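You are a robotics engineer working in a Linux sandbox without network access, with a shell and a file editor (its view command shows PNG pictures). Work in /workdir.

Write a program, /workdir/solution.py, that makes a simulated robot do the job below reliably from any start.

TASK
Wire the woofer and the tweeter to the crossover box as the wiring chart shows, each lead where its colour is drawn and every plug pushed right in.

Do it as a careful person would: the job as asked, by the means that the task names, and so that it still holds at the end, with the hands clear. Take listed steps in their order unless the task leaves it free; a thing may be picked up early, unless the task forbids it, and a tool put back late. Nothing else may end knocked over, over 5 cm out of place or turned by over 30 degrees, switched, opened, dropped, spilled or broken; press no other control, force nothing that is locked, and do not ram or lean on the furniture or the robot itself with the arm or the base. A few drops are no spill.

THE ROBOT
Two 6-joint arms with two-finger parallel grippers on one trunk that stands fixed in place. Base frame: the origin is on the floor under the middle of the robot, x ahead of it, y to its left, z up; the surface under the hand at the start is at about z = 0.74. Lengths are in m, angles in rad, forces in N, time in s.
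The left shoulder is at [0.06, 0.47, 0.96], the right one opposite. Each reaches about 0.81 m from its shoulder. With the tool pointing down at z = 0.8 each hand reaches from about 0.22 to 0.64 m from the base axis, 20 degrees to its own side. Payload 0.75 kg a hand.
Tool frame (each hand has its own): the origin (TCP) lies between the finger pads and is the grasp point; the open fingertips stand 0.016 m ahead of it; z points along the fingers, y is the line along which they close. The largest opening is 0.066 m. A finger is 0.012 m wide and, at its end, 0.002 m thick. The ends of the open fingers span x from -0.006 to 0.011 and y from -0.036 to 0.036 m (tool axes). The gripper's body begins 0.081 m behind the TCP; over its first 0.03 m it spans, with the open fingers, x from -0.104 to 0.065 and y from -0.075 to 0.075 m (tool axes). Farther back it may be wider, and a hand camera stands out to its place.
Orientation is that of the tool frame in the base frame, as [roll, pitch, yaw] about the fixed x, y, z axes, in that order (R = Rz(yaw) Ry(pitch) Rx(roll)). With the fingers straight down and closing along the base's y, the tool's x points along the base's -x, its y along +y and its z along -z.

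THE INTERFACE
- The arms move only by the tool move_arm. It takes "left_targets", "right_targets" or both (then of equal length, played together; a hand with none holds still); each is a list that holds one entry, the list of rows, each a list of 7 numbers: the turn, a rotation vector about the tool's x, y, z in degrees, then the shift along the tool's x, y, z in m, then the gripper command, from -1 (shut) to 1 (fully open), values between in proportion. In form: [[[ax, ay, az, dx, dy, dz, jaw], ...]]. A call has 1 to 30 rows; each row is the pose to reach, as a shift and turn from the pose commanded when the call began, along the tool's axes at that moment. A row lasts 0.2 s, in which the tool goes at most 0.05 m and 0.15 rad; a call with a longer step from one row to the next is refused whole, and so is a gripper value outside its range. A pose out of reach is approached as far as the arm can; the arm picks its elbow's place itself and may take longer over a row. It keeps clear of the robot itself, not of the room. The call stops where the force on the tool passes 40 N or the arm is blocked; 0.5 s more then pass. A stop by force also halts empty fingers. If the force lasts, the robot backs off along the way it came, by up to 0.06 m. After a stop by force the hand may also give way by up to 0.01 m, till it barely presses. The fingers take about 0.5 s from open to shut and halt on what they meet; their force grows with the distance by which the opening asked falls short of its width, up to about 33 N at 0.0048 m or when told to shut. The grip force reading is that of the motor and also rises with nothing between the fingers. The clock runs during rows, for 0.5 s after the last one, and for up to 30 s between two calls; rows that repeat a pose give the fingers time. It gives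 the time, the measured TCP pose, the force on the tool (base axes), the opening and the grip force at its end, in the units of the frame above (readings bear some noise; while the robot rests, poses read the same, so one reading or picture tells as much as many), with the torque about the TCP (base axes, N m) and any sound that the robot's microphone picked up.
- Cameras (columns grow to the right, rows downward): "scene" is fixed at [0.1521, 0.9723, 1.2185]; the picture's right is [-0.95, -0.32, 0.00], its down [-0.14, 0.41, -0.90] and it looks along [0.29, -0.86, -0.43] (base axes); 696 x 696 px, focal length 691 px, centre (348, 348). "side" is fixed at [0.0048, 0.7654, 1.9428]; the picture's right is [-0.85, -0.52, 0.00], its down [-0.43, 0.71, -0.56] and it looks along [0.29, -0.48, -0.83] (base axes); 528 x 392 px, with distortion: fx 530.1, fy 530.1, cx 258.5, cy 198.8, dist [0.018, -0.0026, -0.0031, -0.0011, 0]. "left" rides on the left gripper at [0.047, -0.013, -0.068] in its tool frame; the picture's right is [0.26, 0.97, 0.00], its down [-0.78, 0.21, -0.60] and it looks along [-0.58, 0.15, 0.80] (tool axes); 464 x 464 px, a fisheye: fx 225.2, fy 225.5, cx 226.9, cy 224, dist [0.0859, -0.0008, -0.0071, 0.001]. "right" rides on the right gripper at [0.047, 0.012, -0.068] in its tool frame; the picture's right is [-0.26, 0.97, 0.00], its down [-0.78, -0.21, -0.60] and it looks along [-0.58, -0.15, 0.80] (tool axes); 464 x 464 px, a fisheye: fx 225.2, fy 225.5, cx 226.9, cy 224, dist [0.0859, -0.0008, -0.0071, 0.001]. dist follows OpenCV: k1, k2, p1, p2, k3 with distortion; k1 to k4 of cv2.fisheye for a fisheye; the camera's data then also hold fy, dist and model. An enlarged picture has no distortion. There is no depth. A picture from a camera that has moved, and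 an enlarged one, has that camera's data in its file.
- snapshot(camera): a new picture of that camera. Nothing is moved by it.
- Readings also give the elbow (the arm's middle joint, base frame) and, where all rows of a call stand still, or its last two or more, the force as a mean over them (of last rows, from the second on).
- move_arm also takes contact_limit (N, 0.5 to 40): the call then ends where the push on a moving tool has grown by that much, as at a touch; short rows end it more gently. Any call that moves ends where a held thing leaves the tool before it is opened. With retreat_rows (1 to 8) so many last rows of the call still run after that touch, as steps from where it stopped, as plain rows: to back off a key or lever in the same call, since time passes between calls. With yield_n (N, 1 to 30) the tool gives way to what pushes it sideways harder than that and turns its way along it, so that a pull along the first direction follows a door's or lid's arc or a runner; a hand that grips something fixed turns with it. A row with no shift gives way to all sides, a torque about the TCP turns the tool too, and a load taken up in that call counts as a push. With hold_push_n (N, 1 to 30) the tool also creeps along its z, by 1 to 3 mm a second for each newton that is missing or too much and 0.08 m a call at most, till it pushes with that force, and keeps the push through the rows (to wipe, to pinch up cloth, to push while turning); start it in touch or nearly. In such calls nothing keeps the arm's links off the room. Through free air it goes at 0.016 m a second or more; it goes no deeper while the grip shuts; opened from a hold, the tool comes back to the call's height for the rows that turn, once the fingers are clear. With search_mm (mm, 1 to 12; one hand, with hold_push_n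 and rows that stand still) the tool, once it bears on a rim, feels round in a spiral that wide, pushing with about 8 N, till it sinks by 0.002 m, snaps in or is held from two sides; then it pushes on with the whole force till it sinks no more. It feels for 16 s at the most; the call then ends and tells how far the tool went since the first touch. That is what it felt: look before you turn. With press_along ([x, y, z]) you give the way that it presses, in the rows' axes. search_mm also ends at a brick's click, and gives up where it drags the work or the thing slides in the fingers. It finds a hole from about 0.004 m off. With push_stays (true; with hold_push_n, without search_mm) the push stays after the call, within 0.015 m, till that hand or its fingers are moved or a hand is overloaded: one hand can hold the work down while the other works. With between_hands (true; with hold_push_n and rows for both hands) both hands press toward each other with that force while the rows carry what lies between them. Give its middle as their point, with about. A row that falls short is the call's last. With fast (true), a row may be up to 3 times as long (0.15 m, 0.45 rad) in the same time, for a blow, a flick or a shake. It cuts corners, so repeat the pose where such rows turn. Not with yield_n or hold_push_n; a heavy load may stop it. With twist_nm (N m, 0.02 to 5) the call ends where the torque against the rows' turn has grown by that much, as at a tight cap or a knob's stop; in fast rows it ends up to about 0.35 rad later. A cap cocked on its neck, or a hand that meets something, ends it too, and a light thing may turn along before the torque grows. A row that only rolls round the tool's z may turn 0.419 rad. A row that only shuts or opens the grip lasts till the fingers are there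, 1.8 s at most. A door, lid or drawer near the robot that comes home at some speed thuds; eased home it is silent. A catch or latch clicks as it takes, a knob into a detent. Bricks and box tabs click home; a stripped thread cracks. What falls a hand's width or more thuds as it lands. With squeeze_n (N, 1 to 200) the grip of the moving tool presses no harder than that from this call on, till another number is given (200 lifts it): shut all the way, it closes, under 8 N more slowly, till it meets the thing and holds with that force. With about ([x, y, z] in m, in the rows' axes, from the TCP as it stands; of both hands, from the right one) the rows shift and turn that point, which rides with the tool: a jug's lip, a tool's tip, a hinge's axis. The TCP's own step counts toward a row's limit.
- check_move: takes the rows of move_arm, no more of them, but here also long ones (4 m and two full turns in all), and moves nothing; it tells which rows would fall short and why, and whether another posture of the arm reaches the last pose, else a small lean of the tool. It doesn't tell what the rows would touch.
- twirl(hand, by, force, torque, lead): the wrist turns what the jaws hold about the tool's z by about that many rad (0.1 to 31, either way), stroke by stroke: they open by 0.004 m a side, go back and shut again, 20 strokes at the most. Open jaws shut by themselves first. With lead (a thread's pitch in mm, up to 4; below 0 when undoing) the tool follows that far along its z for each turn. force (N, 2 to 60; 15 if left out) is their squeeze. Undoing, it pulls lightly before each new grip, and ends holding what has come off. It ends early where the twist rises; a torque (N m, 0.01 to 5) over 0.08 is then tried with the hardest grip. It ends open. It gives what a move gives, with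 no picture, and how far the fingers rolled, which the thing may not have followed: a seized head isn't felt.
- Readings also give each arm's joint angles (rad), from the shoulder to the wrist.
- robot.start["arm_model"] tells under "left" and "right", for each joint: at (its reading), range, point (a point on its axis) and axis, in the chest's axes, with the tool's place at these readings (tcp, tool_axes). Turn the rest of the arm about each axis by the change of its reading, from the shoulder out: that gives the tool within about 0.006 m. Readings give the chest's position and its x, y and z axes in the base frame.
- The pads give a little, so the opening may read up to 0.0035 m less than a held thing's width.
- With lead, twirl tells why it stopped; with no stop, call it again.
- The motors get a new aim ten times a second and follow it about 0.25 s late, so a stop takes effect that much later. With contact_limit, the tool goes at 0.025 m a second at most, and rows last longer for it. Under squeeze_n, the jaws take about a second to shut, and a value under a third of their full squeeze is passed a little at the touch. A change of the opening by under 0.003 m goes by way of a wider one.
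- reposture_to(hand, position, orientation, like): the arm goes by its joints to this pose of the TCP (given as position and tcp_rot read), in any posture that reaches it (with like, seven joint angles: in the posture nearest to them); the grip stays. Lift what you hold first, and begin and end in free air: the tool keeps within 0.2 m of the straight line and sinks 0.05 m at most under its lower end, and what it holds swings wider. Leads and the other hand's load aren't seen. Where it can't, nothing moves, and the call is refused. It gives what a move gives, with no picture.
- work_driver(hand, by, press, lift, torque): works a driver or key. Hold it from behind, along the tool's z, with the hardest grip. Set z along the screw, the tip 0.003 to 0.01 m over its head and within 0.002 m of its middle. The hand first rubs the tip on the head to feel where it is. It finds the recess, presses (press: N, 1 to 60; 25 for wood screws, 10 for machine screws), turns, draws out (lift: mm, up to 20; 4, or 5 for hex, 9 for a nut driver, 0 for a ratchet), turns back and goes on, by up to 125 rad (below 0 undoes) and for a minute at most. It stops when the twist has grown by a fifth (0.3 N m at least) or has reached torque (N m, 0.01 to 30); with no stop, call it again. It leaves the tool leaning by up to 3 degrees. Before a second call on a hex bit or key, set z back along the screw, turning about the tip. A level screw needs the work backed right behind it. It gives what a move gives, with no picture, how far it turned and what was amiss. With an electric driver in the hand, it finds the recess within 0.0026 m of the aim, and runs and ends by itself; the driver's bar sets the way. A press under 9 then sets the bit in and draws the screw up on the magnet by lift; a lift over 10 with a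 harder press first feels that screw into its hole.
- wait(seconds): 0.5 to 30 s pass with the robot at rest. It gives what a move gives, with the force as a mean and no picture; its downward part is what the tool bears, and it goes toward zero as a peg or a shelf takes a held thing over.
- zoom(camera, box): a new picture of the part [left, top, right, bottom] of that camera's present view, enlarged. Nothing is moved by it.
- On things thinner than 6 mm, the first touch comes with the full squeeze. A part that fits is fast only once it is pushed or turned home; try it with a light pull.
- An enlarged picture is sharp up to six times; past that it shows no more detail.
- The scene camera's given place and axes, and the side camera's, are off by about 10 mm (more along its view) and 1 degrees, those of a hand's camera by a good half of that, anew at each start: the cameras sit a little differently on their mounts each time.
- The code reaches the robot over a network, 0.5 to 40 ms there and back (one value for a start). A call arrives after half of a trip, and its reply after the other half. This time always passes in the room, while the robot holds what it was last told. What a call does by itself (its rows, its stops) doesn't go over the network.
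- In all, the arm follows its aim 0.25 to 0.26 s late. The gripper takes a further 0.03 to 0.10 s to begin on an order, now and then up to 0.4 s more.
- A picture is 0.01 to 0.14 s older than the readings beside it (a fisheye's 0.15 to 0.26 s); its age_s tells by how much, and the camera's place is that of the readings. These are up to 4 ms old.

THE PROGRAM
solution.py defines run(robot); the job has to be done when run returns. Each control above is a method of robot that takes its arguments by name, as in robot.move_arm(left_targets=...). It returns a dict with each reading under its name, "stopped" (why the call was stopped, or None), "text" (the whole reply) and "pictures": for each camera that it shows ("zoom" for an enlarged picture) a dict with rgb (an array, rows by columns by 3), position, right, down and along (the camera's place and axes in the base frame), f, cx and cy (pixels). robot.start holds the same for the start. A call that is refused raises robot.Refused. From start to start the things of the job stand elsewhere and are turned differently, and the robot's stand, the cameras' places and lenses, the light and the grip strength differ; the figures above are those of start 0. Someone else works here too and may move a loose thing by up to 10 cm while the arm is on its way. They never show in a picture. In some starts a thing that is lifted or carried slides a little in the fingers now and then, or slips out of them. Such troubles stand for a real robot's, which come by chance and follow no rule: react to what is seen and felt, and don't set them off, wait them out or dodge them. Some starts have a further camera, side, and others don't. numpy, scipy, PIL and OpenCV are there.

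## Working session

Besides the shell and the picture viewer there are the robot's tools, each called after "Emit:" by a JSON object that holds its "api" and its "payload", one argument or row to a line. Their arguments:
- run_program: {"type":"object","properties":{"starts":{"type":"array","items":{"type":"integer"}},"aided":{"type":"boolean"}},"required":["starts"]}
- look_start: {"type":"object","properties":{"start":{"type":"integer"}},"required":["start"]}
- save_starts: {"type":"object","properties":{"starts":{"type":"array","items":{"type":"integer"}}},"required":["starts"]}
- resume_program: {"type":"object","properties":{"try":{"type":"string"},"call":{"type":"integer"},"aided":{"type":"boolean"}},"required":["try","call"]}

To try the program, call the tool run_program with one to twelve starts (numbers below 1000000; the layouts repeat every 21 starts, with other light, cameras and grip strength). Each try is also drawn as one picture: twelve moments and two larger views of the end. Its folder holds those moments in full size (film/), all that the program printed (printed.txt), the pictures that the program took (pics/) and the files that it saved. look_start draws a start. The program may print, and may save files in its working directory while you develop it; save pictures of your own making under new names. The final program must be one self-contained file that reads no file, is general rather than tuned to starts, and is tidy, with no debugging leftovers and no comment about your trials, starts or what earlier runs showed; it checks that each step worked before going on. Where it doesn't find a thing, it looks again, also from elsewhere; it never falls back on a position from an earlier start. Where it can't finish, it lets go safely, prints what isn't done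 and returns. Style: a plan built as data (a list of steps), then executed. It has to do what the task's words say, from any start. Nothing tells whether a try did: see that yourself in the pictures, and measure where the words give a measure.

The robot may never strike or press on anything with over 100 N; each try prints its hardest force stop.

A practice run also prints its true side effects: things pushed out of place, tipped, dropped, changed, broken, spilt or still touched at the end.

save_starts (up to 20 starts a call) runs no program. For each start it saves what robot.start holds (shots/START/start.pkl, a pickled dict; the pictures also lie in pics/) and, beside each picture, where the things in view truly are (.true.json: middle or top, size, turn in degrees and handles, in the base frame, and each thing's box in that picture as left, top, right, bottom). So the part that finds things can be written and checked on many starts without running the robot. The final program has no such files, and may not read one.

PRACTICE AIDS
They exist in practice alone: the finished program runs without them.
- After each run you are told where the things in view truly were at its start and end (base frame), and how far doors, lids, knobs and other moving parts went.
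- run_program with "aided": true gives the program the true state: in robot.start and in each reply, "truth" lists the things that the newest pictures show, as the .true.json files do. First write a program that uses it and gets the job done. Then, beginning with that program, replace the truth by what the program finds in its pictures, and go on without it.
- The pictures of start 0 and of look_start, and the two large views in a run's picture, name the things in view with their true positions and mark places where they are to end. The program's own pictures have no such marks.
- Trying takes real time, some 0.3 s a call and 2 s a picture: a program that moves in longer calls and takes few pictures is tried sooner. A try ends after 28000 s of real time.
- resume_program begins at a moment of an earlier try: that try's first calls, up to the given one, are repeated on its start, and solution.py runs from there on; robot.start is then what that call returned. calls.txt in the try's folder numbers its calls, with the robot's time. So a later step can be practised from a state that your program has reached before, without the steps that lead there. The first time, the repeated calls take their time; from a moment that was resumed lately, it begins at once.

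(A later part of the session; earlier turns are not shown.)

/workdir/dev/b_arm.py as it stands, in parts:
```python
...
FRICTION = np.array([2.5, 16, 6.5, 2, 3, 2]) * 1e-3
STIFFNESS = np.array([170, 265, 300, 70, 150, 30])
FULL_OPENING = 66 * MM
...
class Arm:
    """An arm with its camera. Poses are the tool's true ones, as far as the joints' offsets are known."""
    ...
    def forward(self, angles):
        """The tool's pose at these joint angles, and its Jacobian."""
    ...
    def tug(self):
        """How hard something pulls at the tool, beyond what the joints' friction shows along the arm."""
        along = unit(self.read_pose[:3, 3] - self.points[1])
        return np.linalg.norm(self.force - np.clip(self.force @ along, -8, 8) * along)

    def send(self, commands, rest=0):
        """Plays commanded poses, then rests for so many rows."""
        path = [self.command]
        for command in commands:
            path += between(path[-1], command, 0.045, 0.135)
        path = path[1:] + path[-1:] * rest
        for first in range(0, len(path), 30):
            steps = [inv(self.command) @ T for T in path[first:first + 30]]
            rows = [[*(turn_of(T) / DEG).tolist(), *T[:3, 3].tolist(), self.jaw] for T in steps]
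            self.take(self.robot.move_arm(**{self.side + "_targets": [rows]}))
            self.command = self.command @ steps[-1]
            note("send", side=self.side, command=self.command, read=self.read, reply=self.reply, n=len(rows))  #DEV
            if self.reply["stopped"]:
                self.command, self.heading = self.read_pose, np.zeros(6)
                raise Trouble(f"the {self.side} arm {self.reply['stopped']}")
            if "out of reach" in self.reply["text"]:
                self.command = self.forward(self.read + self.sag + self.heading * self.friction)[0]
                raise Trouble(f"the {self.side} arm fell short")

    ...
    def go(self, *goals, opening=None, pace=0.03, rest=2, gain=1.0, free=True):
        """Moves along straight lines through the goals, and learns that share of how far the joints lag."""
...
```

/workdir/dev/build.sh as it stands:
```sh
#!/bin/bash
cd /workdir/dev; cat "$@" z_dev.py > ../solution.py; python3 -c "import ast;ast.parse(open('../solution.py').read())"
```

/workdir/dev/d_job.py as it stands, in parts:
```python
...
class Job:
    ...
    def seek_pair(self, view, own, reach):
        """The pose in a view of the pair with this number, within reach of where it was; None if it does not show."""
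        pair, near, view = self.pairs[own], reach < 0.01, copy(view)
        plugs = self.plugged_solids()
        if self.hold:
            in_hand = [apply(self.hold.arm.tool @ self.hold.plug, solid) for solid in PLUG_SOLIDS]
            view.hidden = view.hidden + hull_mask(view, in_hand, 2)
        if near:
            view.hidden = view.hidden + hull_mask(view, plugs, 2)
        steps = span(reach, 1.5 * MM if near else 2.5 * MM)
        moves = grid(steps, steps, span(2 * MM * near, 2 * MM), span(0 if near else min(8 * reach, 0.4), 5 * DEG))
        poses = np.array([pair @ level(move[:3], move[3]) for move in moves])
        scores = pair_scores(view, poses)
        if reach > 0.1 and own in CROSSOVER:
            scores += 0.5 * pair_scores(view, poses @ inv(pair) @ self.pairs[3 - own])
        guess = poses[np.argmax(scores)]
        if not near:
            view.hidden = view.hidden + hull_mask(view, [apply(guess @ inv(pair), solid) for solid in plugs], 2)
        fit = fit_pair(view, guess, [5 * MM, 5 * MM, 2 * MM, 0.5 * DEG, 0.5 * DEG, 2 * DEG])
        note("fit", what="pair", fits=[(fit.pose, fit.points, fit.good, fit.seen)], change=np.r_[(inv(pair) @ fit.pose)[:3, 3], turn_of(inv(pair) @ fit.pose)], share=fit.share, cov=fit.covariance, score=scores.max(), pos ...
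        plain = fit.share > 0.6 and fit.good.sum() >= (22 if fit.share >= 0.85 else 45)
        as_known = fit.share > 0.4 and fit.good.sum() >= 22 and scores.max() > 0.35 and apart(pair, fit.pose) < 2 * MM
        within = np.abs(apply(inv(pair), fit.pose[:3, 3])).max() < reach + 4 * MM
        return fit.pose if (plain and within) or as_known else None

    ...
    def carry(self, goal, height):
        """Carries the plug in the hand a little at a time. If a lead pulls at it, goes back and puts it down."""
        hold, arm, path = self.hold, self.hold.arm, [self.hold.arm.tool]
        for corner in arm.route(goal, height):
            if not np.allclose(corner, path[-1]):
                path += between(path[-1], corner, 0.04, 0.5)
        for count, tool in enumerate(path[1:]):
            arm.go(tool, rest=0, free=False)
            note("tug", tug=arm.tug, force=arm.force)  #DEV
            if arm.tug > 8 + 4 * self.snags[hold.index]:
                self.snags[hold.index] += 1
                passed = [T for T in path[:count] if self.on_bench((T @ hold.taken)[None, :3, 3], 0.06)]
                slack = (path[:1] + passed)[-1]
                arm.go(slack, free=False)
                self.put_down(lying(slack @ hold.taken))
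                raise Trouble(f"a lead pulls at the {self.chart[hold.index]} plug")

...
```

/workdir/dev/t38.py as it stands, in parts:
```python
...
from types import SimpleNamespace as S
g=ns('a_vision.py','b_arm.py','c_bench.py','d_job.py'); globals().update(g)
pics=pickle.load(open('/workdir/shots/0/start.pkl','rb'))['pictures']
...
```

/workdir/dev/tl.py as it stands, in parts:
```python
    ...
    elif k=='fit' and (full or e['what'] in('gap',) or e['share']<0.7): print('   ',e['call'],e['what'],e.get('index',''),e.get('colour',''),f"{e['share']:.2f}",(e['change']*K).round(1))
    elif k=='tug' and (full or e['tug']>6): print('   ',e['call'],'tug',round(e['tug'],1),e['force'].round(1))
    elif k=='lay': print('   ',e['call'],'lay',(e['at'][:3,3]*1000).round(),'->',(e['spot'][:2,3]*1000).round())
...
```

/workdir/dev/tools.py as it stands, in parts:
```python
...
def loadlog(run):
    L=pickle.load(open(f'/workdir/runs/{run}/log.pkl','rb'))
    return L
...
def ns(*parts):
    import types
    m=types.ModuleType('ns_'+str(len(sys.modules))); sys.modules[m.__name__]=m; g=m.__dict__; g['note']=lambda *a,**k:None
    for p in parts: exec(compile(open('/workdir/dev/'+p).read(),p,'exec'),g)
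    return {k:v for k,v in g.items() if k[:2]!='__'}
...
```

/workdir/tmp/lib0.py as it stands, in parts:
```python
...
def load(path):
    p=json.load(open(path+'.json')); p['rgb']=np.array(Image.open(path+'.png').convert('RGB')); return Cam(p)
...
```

View /workdir/tmp/m.jpg

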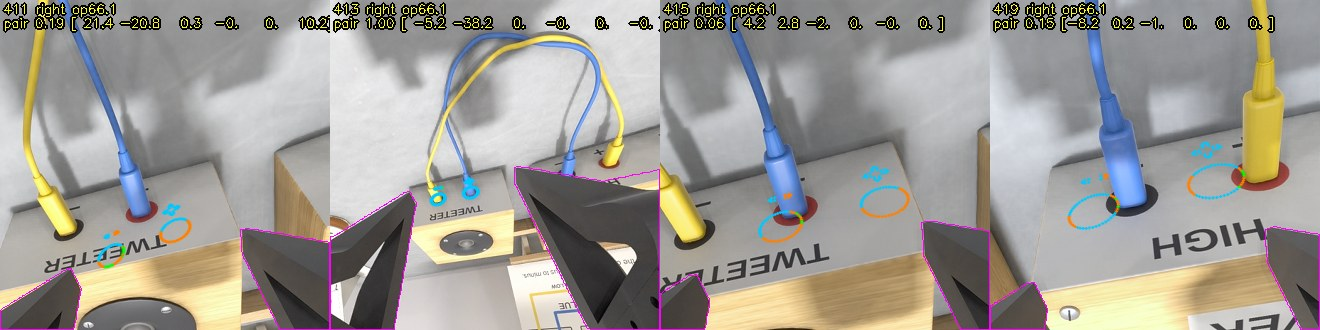

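View /workdir/runs/025_start117/film.png

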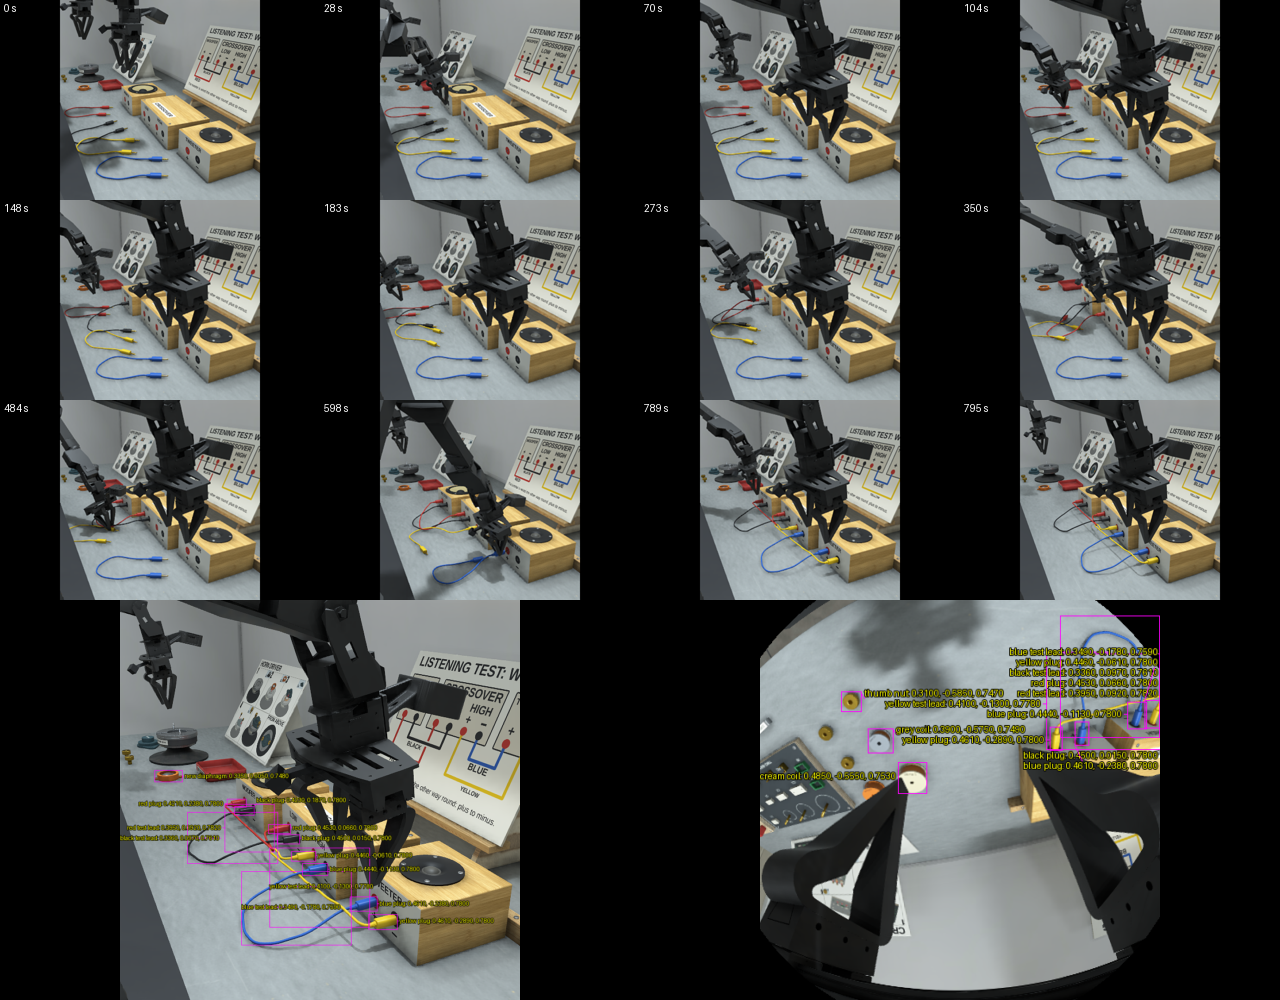

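```bash
cd /workdir/dev; cat tools.py | head -30; cat > t41.py <<'E'
"""joint torques during carrying"""
from tools import *
from types import SimpleNamespace as S
g=ns('a_vision.py','b_arm.py'); globals().update(g)
R=[]
for run in sorted(glob.glob('/workdir/runs/'+sys.argv[1]+'_*')):
    name=os.path.basename(run); L=loadlog(name)
    st=dict(L[0]['start']); st['pictures']={s:dict(rgb=np.full((8,8,3),100,np.uint8),**L[0]['lens'][s]) for s in('left','right')}
    arms={s:Arm(S(start=st),s) for s in('left','right')}
    for e in L:
        if e['kind']=='send': s=e
        if e['kind']=='go': go=e
        if e['kind']=='tug':
            side=s['side']; r=s['reply']; T,J=arms[side].forward(s['read'])
            W=np.r_[e['force'],r[side+'_torque']]
            R.append(dict(name=name,call=e['call'],side=side,tug=e['tug'],W=W,J=J,tau=J.T@W,h=go['heading'],p=T[:3,3],lag=go['lag'],fr=go['friction']))
pickle.dump(R,open('/workdir/tmp/tug.pkl','wb'))
tau=np.array([r['tau'] for r in R]); h=np.array([r['h'] for r in R]); print(len(R))
for j in range(6):
    for sgn in (1,-1): print(j,sgn,np.percentile(tau[h[:,j]==sgn,j],[1,10,50,90,99]).round(2).tolist())
E
python3 t41.py '02[1245]'
```

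```text
import sys, pickle, json, glob, os
sys.path.insert(0,'/workdir/dev')
from PIL import Image
import numpy as np, cv2
np.set_printoptions(linewidth=200,suppress=True,precision=2)
def loadpic(path):
    p=json.load(open(path+'.json')); p['rgb']=np.array(Image.open(path+'.png').convert('RGB')); return p
def given(p):
    T=np.eye(4); u,_,v=np.linalg.svd(np.array([p['right'],p['down'],p['along']],float).T); T[:3,:3]=u@v; T[:3,3]=p['position']; return T
def montage(ims,cols,size=464,out='/workdir/tmp/m.jpg'):
    o=[]
    for im in ims:
        im=np.clip(im,0,255).astype(np.uint8)
        if im.ndim==2: im=np.dstack([im]*3)
        h,w=im.shape[:2]; k=size/max(h,w)
        im=cv2.resize(im,(int(w*k),int(h*k)),interpolation=cv2.INTER_AREA if k<1 else cv2.INTER_CUBIC)
        c=np.zeros((size,size,3),np.uint8); c[:im.shape[0],:im.shape[1]]=im; o.append(c)
    while len(o)%cols: o.append(np.zeros_like(o[0]))
    Image.fromarray(np.vstack([np.hstack(o[i:i+cols]) for i in range(0,len(o),cols)])).save(out,quality=88)
def draw(view,fits=(),hidden=None,text='',gamma=0.8,k=1):
    im=(255*np.clip(view.rgb/255,0,1)**gamma).astype(np.uint8).copy()
    if k!=1: im=cv2.resize(im,None,fx=k,fy=k,interpolation=cv2.INTER_CUBIC)
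    if hidden is not None:
        cv2.drawContours(im,[(c*k).astype(np.int32) for c in cv2.findContours((hidden>.5).astype(np.uint8),cv2.RETR_LIST,cv2.CHAIN_APPROX_NONE)[0]],-1,(255,0,255),1)
    for f in fits:
        q=view.project(f.points@f.pose[:3,:3].T+f.pose[:3,3])*k
        for p,g,s in zip(q,f.good,f.seen):
            if np.all(np.abs(p)<5000): cv2.circle(im,(int((p[0]-.5)*16),int((p[1]-.5)*16)),14,(0,255,0) if g else (255,128,0) if s else (0,200,255),-1,cv2.LINE_AA,4)
    for i,t in enumerate(text.split('\n')): cv2.putText(im,t,(3,13+14*i),0,0.42,(0,0,0),3); cv2.putText(im,t,(3,13+14*i),0,0.42,(255,255,0),1)
    return im
1018
0 1 [-2.54, -0.53, -0.13, 0.16, 0.38]
0 -1 [-0.63, -0.29, 0.11, 0.53, 1.09]
1 1 [-0.6, 0.04, 0.41, 0.79, 1.28]
1 -1 [-0.39, 0.02, 0.98, 1.63, 2.81]
2 1 [-2.53, -1.95, -1.53, -1.09, -0.37]
2 -1 [0.15, 0.68, 1.32, 2.01, 2.37]
3 1 [-0.47, -0.11, 0.07, 0.2, 0.32]
3 -1 [-0.25, -0.13, 0.01, 0.14, 0.29]
4 1 [-1.36, -0.16, 0.16, 1.11, 1.38]
4 -1 [-1.82, -1.28, -0.78, 1.12, 1.38]
5 1 [-0.08, -0.03, 0.01, 0.04, 0.06]
5 -1 [-0.06, -0.03, -0.0, 0.03, 0.08]
```

```bash
cd /workdir/dev; python3 t41.py '02[1-5]' >/dev/null; cat > t42.py <<'E'
from tools import *
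R=pickle.load(open('/workdir/tmp/tug.pkl','rb'))
band=np.array([0.5,1.8,2.1,0.25,1.4,0.1])
for r in R:
    ex=r['tau']-np.clip(r['tau'],-band,band)
    r['F']=np.linalg.lstsq(r['J'][:3].T/band[:,None],ex/band,rcond=None)[0]; r['f']=np.linalg.norm(r['F'])
    r['G']=np.linalg.lstsq(r['J'][:3].T/band[:,None],r['tau']/band,rcond=None)[0]; r['g']=np.linalg.norm(r['G'])
print(np.percentile([r['f'] for r in R],[50,90,95,98,99,100]),np.percentile([r['g'] for r in R],[50,90,95,98,99,100]))
for r in R:
    if r['f']>1 or r['tug']>6: print(r['name'],r['call'],r['side'][0],f"old {r['tug']:.1f} new {r['f']:.1f} g {r['g']:.1f}",r['F'].round(1),'tau',r['tau'].round(1),r['p'].round(2))
E
python3 t42.py
```

```text
[ 0.    0.56  1.07  2.82  4.71 21.51] [ 4.68  7.15  8.18  9.24 10.9  28.69]
021_start102 62 l old 2.6 new 1.4 g 5.9 [ 0.  -1.3  0.4] tau [ 1.   0.3 -1.4  0.1 -1.  -0. ] [0.38 0.2  0.87]
021_start102 364 r old 1.6 new 1.0 g 8.4 [ 0.5  0.8 -0.2] tau [ 0.6 -0.3 -2.2 -0.  -1.6  0. ] [ 0.4  -0.05  0.87]
021_start123 363 r old 1.4 new 1.0 g 8.7 [ 0.6  0.8 -0.3] tau [ 0.3 -0.2 -2.3 -0.1 -1.7 -0. ] [ 0.4  -0.05  0.87]
021_start125 361 r old 5.6 new 1.2 g 6.1 [ 0.6 -1.  -0.3] tau [-1.   1.8  0.9 -0.3 -0.1 -0. ] [ 0.34 -0.2   0.86]
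021_start146 359 r old 5.8 new 1.1 g 5.7 [ 0.4  0.4 -1. ] tau [-0.4  2.2  1.6 -0.   0.1 -0.1] [ 0.34 -0.19  0.87]
022_start111 407 r old 3.1 new 2.7 g 9.8 [-1.8 -1.9  0.6] tau [ 0.   1.5  2.5  0.1  1.9 -0. ] [ 0.46 -0.05  0.83]
022_start111 428 l old 3.3 new 2.3 g 9.6 [-0.3 -2.2  0.3] tau [ 1.6  0.9 -1.5  0.1 -1.5 -0. ] [0.48 0.03 0.86]
022_start111 488 r old 3.0 new 2.7 g 10.2 [ 1.7  2.1 -0.6] tau [ 0.6 -0.7 -2.6 -0.1 -2.   0. ] [ 0.44 -0.08  0.87]
022_start111 489 r old 3.0 new 2.8 g 10.4 [ 1.7  2.2 -0.5] tau [ 0.7 -0.2 -2.5 -0.  -2.   0. ] [ 0.46 -0.09  0.87]
022_start111 553 r old 7.5 new 4.8 g 8.1 [ 3.  -1.4 -3.5] tau [-2.6  3.5  1.5 -0.6 -0.4  0.1] [ 0.42 -0.    0.86]
022_start111 574 r old 7.3 new 4.4 g 7.7 [ 2.4 -0.6 -3.7] tau [-2.   3.8  1.6 -0.4 -0.4  0.1] [ 0.42 -0.    0.86]
022_start111 575 r old 5.6 new 5.0 g 13.3 [ 2.9  4.  -1.1] tau [ 0.7  0.1 -2.5 -0.  -2.6  0. ] [ 0.42 -0.03  0.87]
022_start111 576 r old 1.9 new 1.5 g 8.9 [ 1.   1.1 -0.4] tau [ 0.3 -0.4 -2.2 -0.1 -1.8  0.1] [ 0.44 -0.06  0.87]
022_start111 578 r old 1.8 new 1.1 g 8.0 [0.3 1.1 0.1] tau [ 0.9  0.1 -1.9  0.1 -1.5  0. ] [ 0.48 -0.12  0.87]
022_start113 477 r old 1.9 new 1.4 g 8.1 [0.2 1.4 0.1] tau [ 0.9  0.2 -1.7  0.2 -1.6  0.1] [ 0.37 -0.01  0.87]
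022_start113 478 r old 2.2 new 1.6 g 8.2 [0.3 1.6 0.1] tau [ 1.  -0.5 -2.3  0.  -1.6 -0. ] [ 0.38 -0.05  0.87]
022_start188 535 r old 6.1 new 1.6 g 6.1 [ 0.6  0.5 -1.3] tau [-0.3  2.3  1.5 -0.   0.1 -0. ] [ 0.34 -0.19  0.86]
023_start110 171 l old 6.9 new 4.4 g 7.5 [1.2 3.3 2.7] tau [-2.3 -3.3 -1.5 -0.6  0.2  0. ] [0.46 0.07 0.84]
023_start110 209 l old 4.2 new 1.4 g 4.5 [0.7 0.5 1. ] tau [-1.  -2.4 -1.8 -0.4 -0.4  0.1] [0.44 0.06 0.83]
023_start110 245 l old 15.9 new 14.1 g 20.4 [-0.2 10.6  9.4] tau [-4.8 -6.6 -0.6 -1.1  2.1 -0. ] [0.47 0.07 0.84]
023_start110 665 r old 5.0 new 1.8 g 11.3 [-0.8 -0.8  1.4] tau [ 0.3 -2.5  0.8  0.   1.4 -0. ] [ 0.46 -0.04  0.84]
023_start110 666 r old 22.4 new 21.5 g 28.7 [-11.5  -8.3  16.1] tau [  2.3 -10.   -1.5   0.5   2.5   0.1] [ 0.46 -0.04  0.84]
023_start110 1407 r old 6.7 new 2.9 g 7.3 [ 1.   1.2 -2.5] tau [-0.2  2.9  1.4  0.1 -0.3 -0. ] [ 0.34 -0.11  0.86]
023_start110 1408 r old 5.5 new 1.9 g 12.2 [ 0.8  1.6 -0.6] tau [ 0.7  1.7 -2.2  0.1 -2.  -0. ] [ 0.35 -0.14  0.87]
023_start110 1412 r old 8.8 new 6.4 g 13.4 [-2.3  6.   0.1] tau [ 3.2  1.6 -1.7  0.8 -1.7 -0.1] [ 0.4  -0.28  0.86]
023_start110 1433 r old 8.4 new 4.4 g 9.1 [ 3.2 -1.7 -2.5] tau [-2.   2.7  1.3 -0.6 -0.1 -0. ] [ 0.33 -0.16  0.86]
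023_start110 1437 r old 4.9 new 2.7 g 10.0 [-0.1  2.7  0.3] tau [ 1.7  1.  -1.9  0.3 -1.5 -0. ] [ 0.4  -0.29  0.87]
023_start112 293 r old 4.5 new 2.3 g 8.7 [-0.7  2.2  0.3] tau [ 1.6  1.1 -1.3  0.4 -1.3 -0. ] [ 0.43 -0.24  0.87]
023_start114 112 l old 2.7 new 1.1 g 8.1 [-0.2  1.   0.2] tau [-0.9  1.1  2.3 -0.3  1.6 -0. ] [0.46 0.08 0.83]
023_start114 113 l old 3.7 new 2.8 g 9.9 [-2.   2.   0.6] tau [-0.5  1.5  2.6 -0.2  2.  -0. ] [0.47 0.06 0.83]
023_start114 161 l old 2.8 new 1.1 g 8.0 [-0.8  0.8  0.2] tau [ 0.3  1.4  2.5  0.1  1.6 -0. ] [0.44 0.06 0.83]
023_start114 162 l old 3.1 new 1.3 g 8.3 [-0.9  0.9  0.2] tau [-0.2  1.6  2.4 -0.1  1.6 -0.1] [0.45 0.05 0.83]
023_start114 187 l old 2.4 new 1.3 g 8.7 [-0.9  0.9  0.4] tau [-0.4  1.1  2.3  0.1  1.7  0.1] [0.49 0.08 0.83]
023_start114 212 l old 2.2 new 1.2 g 8.2 [-0.8  0.9  0.3] tau [ 0.1  0.9  2.4  0.   1.6 -0. ] [0.43 0.07 0.83]
023_start114 213 l old 2.2 new 1.8 g 9.4 [-1.2  1.3  0.6] tau [ 0.   0.6  2.2  0.1  1.8 -0. ] [0.44 0.05 0.83]
023_start114 283 l old 3.0 new 1.6 g 8.4 [-1.1  1.1  0.3] tau [0.  1.6 2.6 0.  1.6 0. ] [0.45 0.08 0.83]
023_start114 355 l old 3.2 new 2.6 g 10.0 [-1.3  2.2  0.4] tau [-0.8  1.3  2.5  0.2  1.9  0. ] [0.47 0.01 0.82]
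023_start114 378 l old 3.1 new 1.8 g 8.8 [-1.2  1.3  0.4] tau [-0.4  1.6  2.6  0.1  1.7  0. ] [0.46 0.03 0.83]
023_start114 404 l old 2.4 new 1.6 g 8.9 [-0.8  1.4  0.3] tau [-0.7  1.   2.2 -0.   1.7  0. ] [0.45 0.02 0.83]
023_start114 424 r old 2.6 new 2.0 g 9.3 [ 0.4  2.  -0.1] tau [ 1.1 -0.  -1.9 -0.1 -1.8  0. ] [0.46 0.   0.87]
023_start114 426 r old 2.0 new 1.2 g 8.9 [-0.2  1.1  0.1] tau [ 1.2  0.4 -1.6 -0.1 -1.2 -0.1] [ 0.51 -0.05  0.86]
023_start114 526 r old 2.8 new 1.5 g 5.7 [-0.1 -1.5 -0.2] tau [-1.2  1.1  2.2 -0.   1.2 -0. ] [ 0.5  -0.15  0.86]
023_start114 564 r old 4.5 new 1.0 g 4.4 [ 0.4  0.3 -0.8] tau [ 0.   2.2  2.  -0.   0.6  0. ] [ 0.44 -0.16  0.83]
023_start114 658 l old 4.7 new 1.2 g 5.1 [ 0.7  0.  -0.9] tau [-0.8  2.2  1.   0.1 -0.   0. ] [0.43 0.1  0.83]
023_start114 659 l old 7.7 new 5.4 g 12.1 [ 4.2  0.8 -3.2] tau [-2.4  3.2  0.1 -0.5 -0.5 -0. ] [0.43 0.1  0.86]
023_start120 121 l old 2.0 new 1.1 g 7.9 [ 0.1 -1.1  0.2] tau [ 1.   0.2 -1.8  0.1 -1.4 -0. ] [0.49 0.16 0.87]
023_start120 122 l old 2.1 new 1.1 g 7.2 [-0.1  1.  -0.2] tau [-1.1  0.6  2.  -0.1  1.4  0. ] [0.51 0.18 0.87]
023_start120 399 r old 8.0 new 3.1 g 9.0 [ 1.1 -0.2 -2.9] tau [-0.8  2.9  1.2 -0.  -0.5  0. ] [ 0.4  -0.29  0.86]
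023_start120 419 r old 6.3 new 3.4 g 9.0 [ 2.8 -1.9 -0.2] tau [-1.7  1.6 -0.2 -0.8 -0.7 -0. ] [ 0.37 -0.25  0.83]
023_start120 420 r old 6.0 new 2.5 g 9.2 [ 2.1 -1.5 -0.1] tau [-1.4  1.7 -0.3 -0.7 -0.9  0.1] [ 0.37 -0.25  0.86]
023_start120 421 r old 1.4 new 1.4 g 9.0 [ 1.1  0.8 -0.4] tau [ 0.2  0.1 -2.7 -0.3 -1.7  0.1] [ 0.38 -0.26  0.87]
024_start104 236 r old 1.5 new 1.0 g 8.4 [ 0.5  0.9 -0.3] tau [ 0.4 -0.3 -2.  -0.  -1.7  0. ] [0.33 0.01 0.87]
024_start110 218 l old 7.2 new 3.2 g 7.6 [ 1.7  2.  -1.9] tau [-1.7  2.3  1.1 -0.4 -0.2 -0. ] [0.32 0.17 0.83]
024_start110 219 l old 13.4 new 9.7 g 16.6 [ 7.2  3.5 -5.5] tau [-3.7  3.8  0.4 -1.3 -1.4  0.1] [0.32 0.17 0.86]
024_start110 239 l old 17.3 new 14.4 g 17.6 [11.8  6.1 -5.7] tau [-6.   3.8  2.2 -2.1  0.  -0.1] [0.31 0.14 0.83]
024_start113 336 r old 1.5 new 1.2 g 9.1 [ 0.8  0.9 -0.3] tau [-0.1 -0.3 -2.1 -0.3 -1.7 -0. ] [ 0.4  -0.03  0.87]
024_start113 337 r old 2.3 new 1.9 g 8.5 [0.4 1.8 0.1] tau [ 1.1 -0.3 -2.2  0.2 -1.7  0. ] [ 0.41 -0.06  0.87]
024_start113 342 r old 2.4 new 1.1 g 6.7 [-0.3  1.   0.1] tau [ 1.1  0.2 -1.7  0.3 -1.2  0. ] [ 0.46 -0.22  0.86]
024_start113 343 r old 9.8 new 7.6 g 14.9 [-1.   7.5 -0.8] tau [ 3.8  1.1 -2.8  1.2 -2.2  0.2] [ 0.47 -0.24  0.86]
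024_start113 367 r old 9.2 new 7.6 g 9.0 [-4.9  5.8  0.1] tau [ 3.9  1.   0.5  1.4 -0.3  0.3] [ 0.47 -0.24  0.86]
024_start131 180 l old 1.9 new 1.6 g 8.9 [-1.   1.2  0.4] tau [0.2 0.8 2.4 0.2 1.7 0. ] [0.4  0.04 0.82]
025_start115 251 l old 6.1 new 1.9 g 7.3 [ 0.4  0.8 -1.6] tau [-1.   2.4  0.6 -0.3 -0.9 -0. ] [0.36 0.13 0.86]
025_start115 381 r old 2.4 new 1.1 g 7.5 [-0.2 -1.1 -0.3] tau [-0.9  0.7  2.3  0.1  1.4  0. ] [ 0.45 -0.12  0.87]
025_start117 102 l old 5.9 new 3.0 g 10.7 [ 2.5  1.5 -0.3] tau [-1.5  1.4 -1.2 -0.5 -0.7  0. ] [0.29 0.23 0.83]
025_start117 103 l old 8.4 new 4.3 g 11.7 [ 3.4  1.8 -1.9] tau [-1.8  2.3  0.1 -0.6 -0.5  0.1] [0.29 0.23 0.86]
025_start117 258 l old 17.2 new 14.5 g 18.1 [12.2  5.3 -5.8] tau [-5.9  3.9  1.8 -2.2 -0.2 -0.1] [0.31 0.15 0.83]
025_start117 328 l old 5.2 new 1.6 g 5.1 [ 0.6 -0.6 -1.4] tau [-0.6  2.4  1.6 -0.1  0.4 -0. ] [0.32 0.06 0.83]
025_start117 329 l old 8.1 new 5.1 g 9.5 [ 3.5 -0.4 -3.7] tau [-1.9  3.4  1.3 -0.4 -0.1 -0. ] [0.33 0.07 0.86]
025_start117 356 l old 7.9 new 4.5 g 9.1 [ 3.7  0.6 -2.4] tau [-2.1  2.7  1.1 -0.5 -0.  -0. ] [0.3  0.1  0.86]
025_start117 357 l old 6.0 new 3.7 g 7.3 [ 2.4  2.8 -0.1] tau [-2.2  1.5  2.7 -0.5  1.3 -0.1] [0.31 0.08 0.87]
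025_start117 358 l old 6.6 new 4.3 g 8.0 [ 2.4  3.5 -0.1] tau [-2.5  1.7  3.  -0.5  1.4 -0.1] [0.32 0.06 0.86]
025_start117 359 l old 7.6 new 6.3 g 10.3 [ 1.7  6.1 -0.3] tau [-2.9  2.2  4.  -0.6  2.  -0.2] [0.33 0.04 0.86]
025_start117 455 r old 3.4 new 1.4 g 7.1 [-0.9  1.1  0.1] tau [ 1.1  0.5 -1.8  0.4 -1.2  0.2] [ 0.38 -0.26  0.87]
025_start117 456 r old 6.7 new 4.9 g 10.8 [-1.2  4.7 -0.2] tau [ 2.4  0.4 -2.6  0.7 -1.7  0.2] [ 0.4  -0.28  0.87]
```

```bash
cd /workdir/dev; python3 - <<'E'
s=open('b_arm.py').read()
old=s[s.index('        """How hard something pulls'):s.index("    def send(self")]
new='''        """How hard something pulls at the tool, beyond what the joints' friction can show."""
        slope = self.forward(self.read)[1].T / FRICTION_TORQUES[:, None]
        shares = slope @ np.r_[self.force, self.reply[self.side + "_torque"]]
        return np.linalg.norm(np.linalg.pinv(slope[:, :3]) @ (shares - np.clip(shares, -1, 1)))

'''
s=s.replace(old,new).replace("STIFFNESS = np","FRICTION_TORQUES = np.array([0.5, 1.8, 2.1, 0.25, 1.4, 0.1])\nSTIFFNESS = np")
open('b_arm.py','w').write(s)
s=open('d_job.py').read()
s=s.replace("arm.tug > 8 + 4 *","arm.tug > 6.5 + 4 *")
s=s.replace("for solid in plugs], 2)","for solid in plugs])")
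open('d_job.py','w').write(s)
E
sed -i "s/e\['tug'\]>6/e['tug']>3/" tl.py; ./build.sh a_vision.py b_arm.py c_bench.py d_job.py
```

```text
(no output)
```

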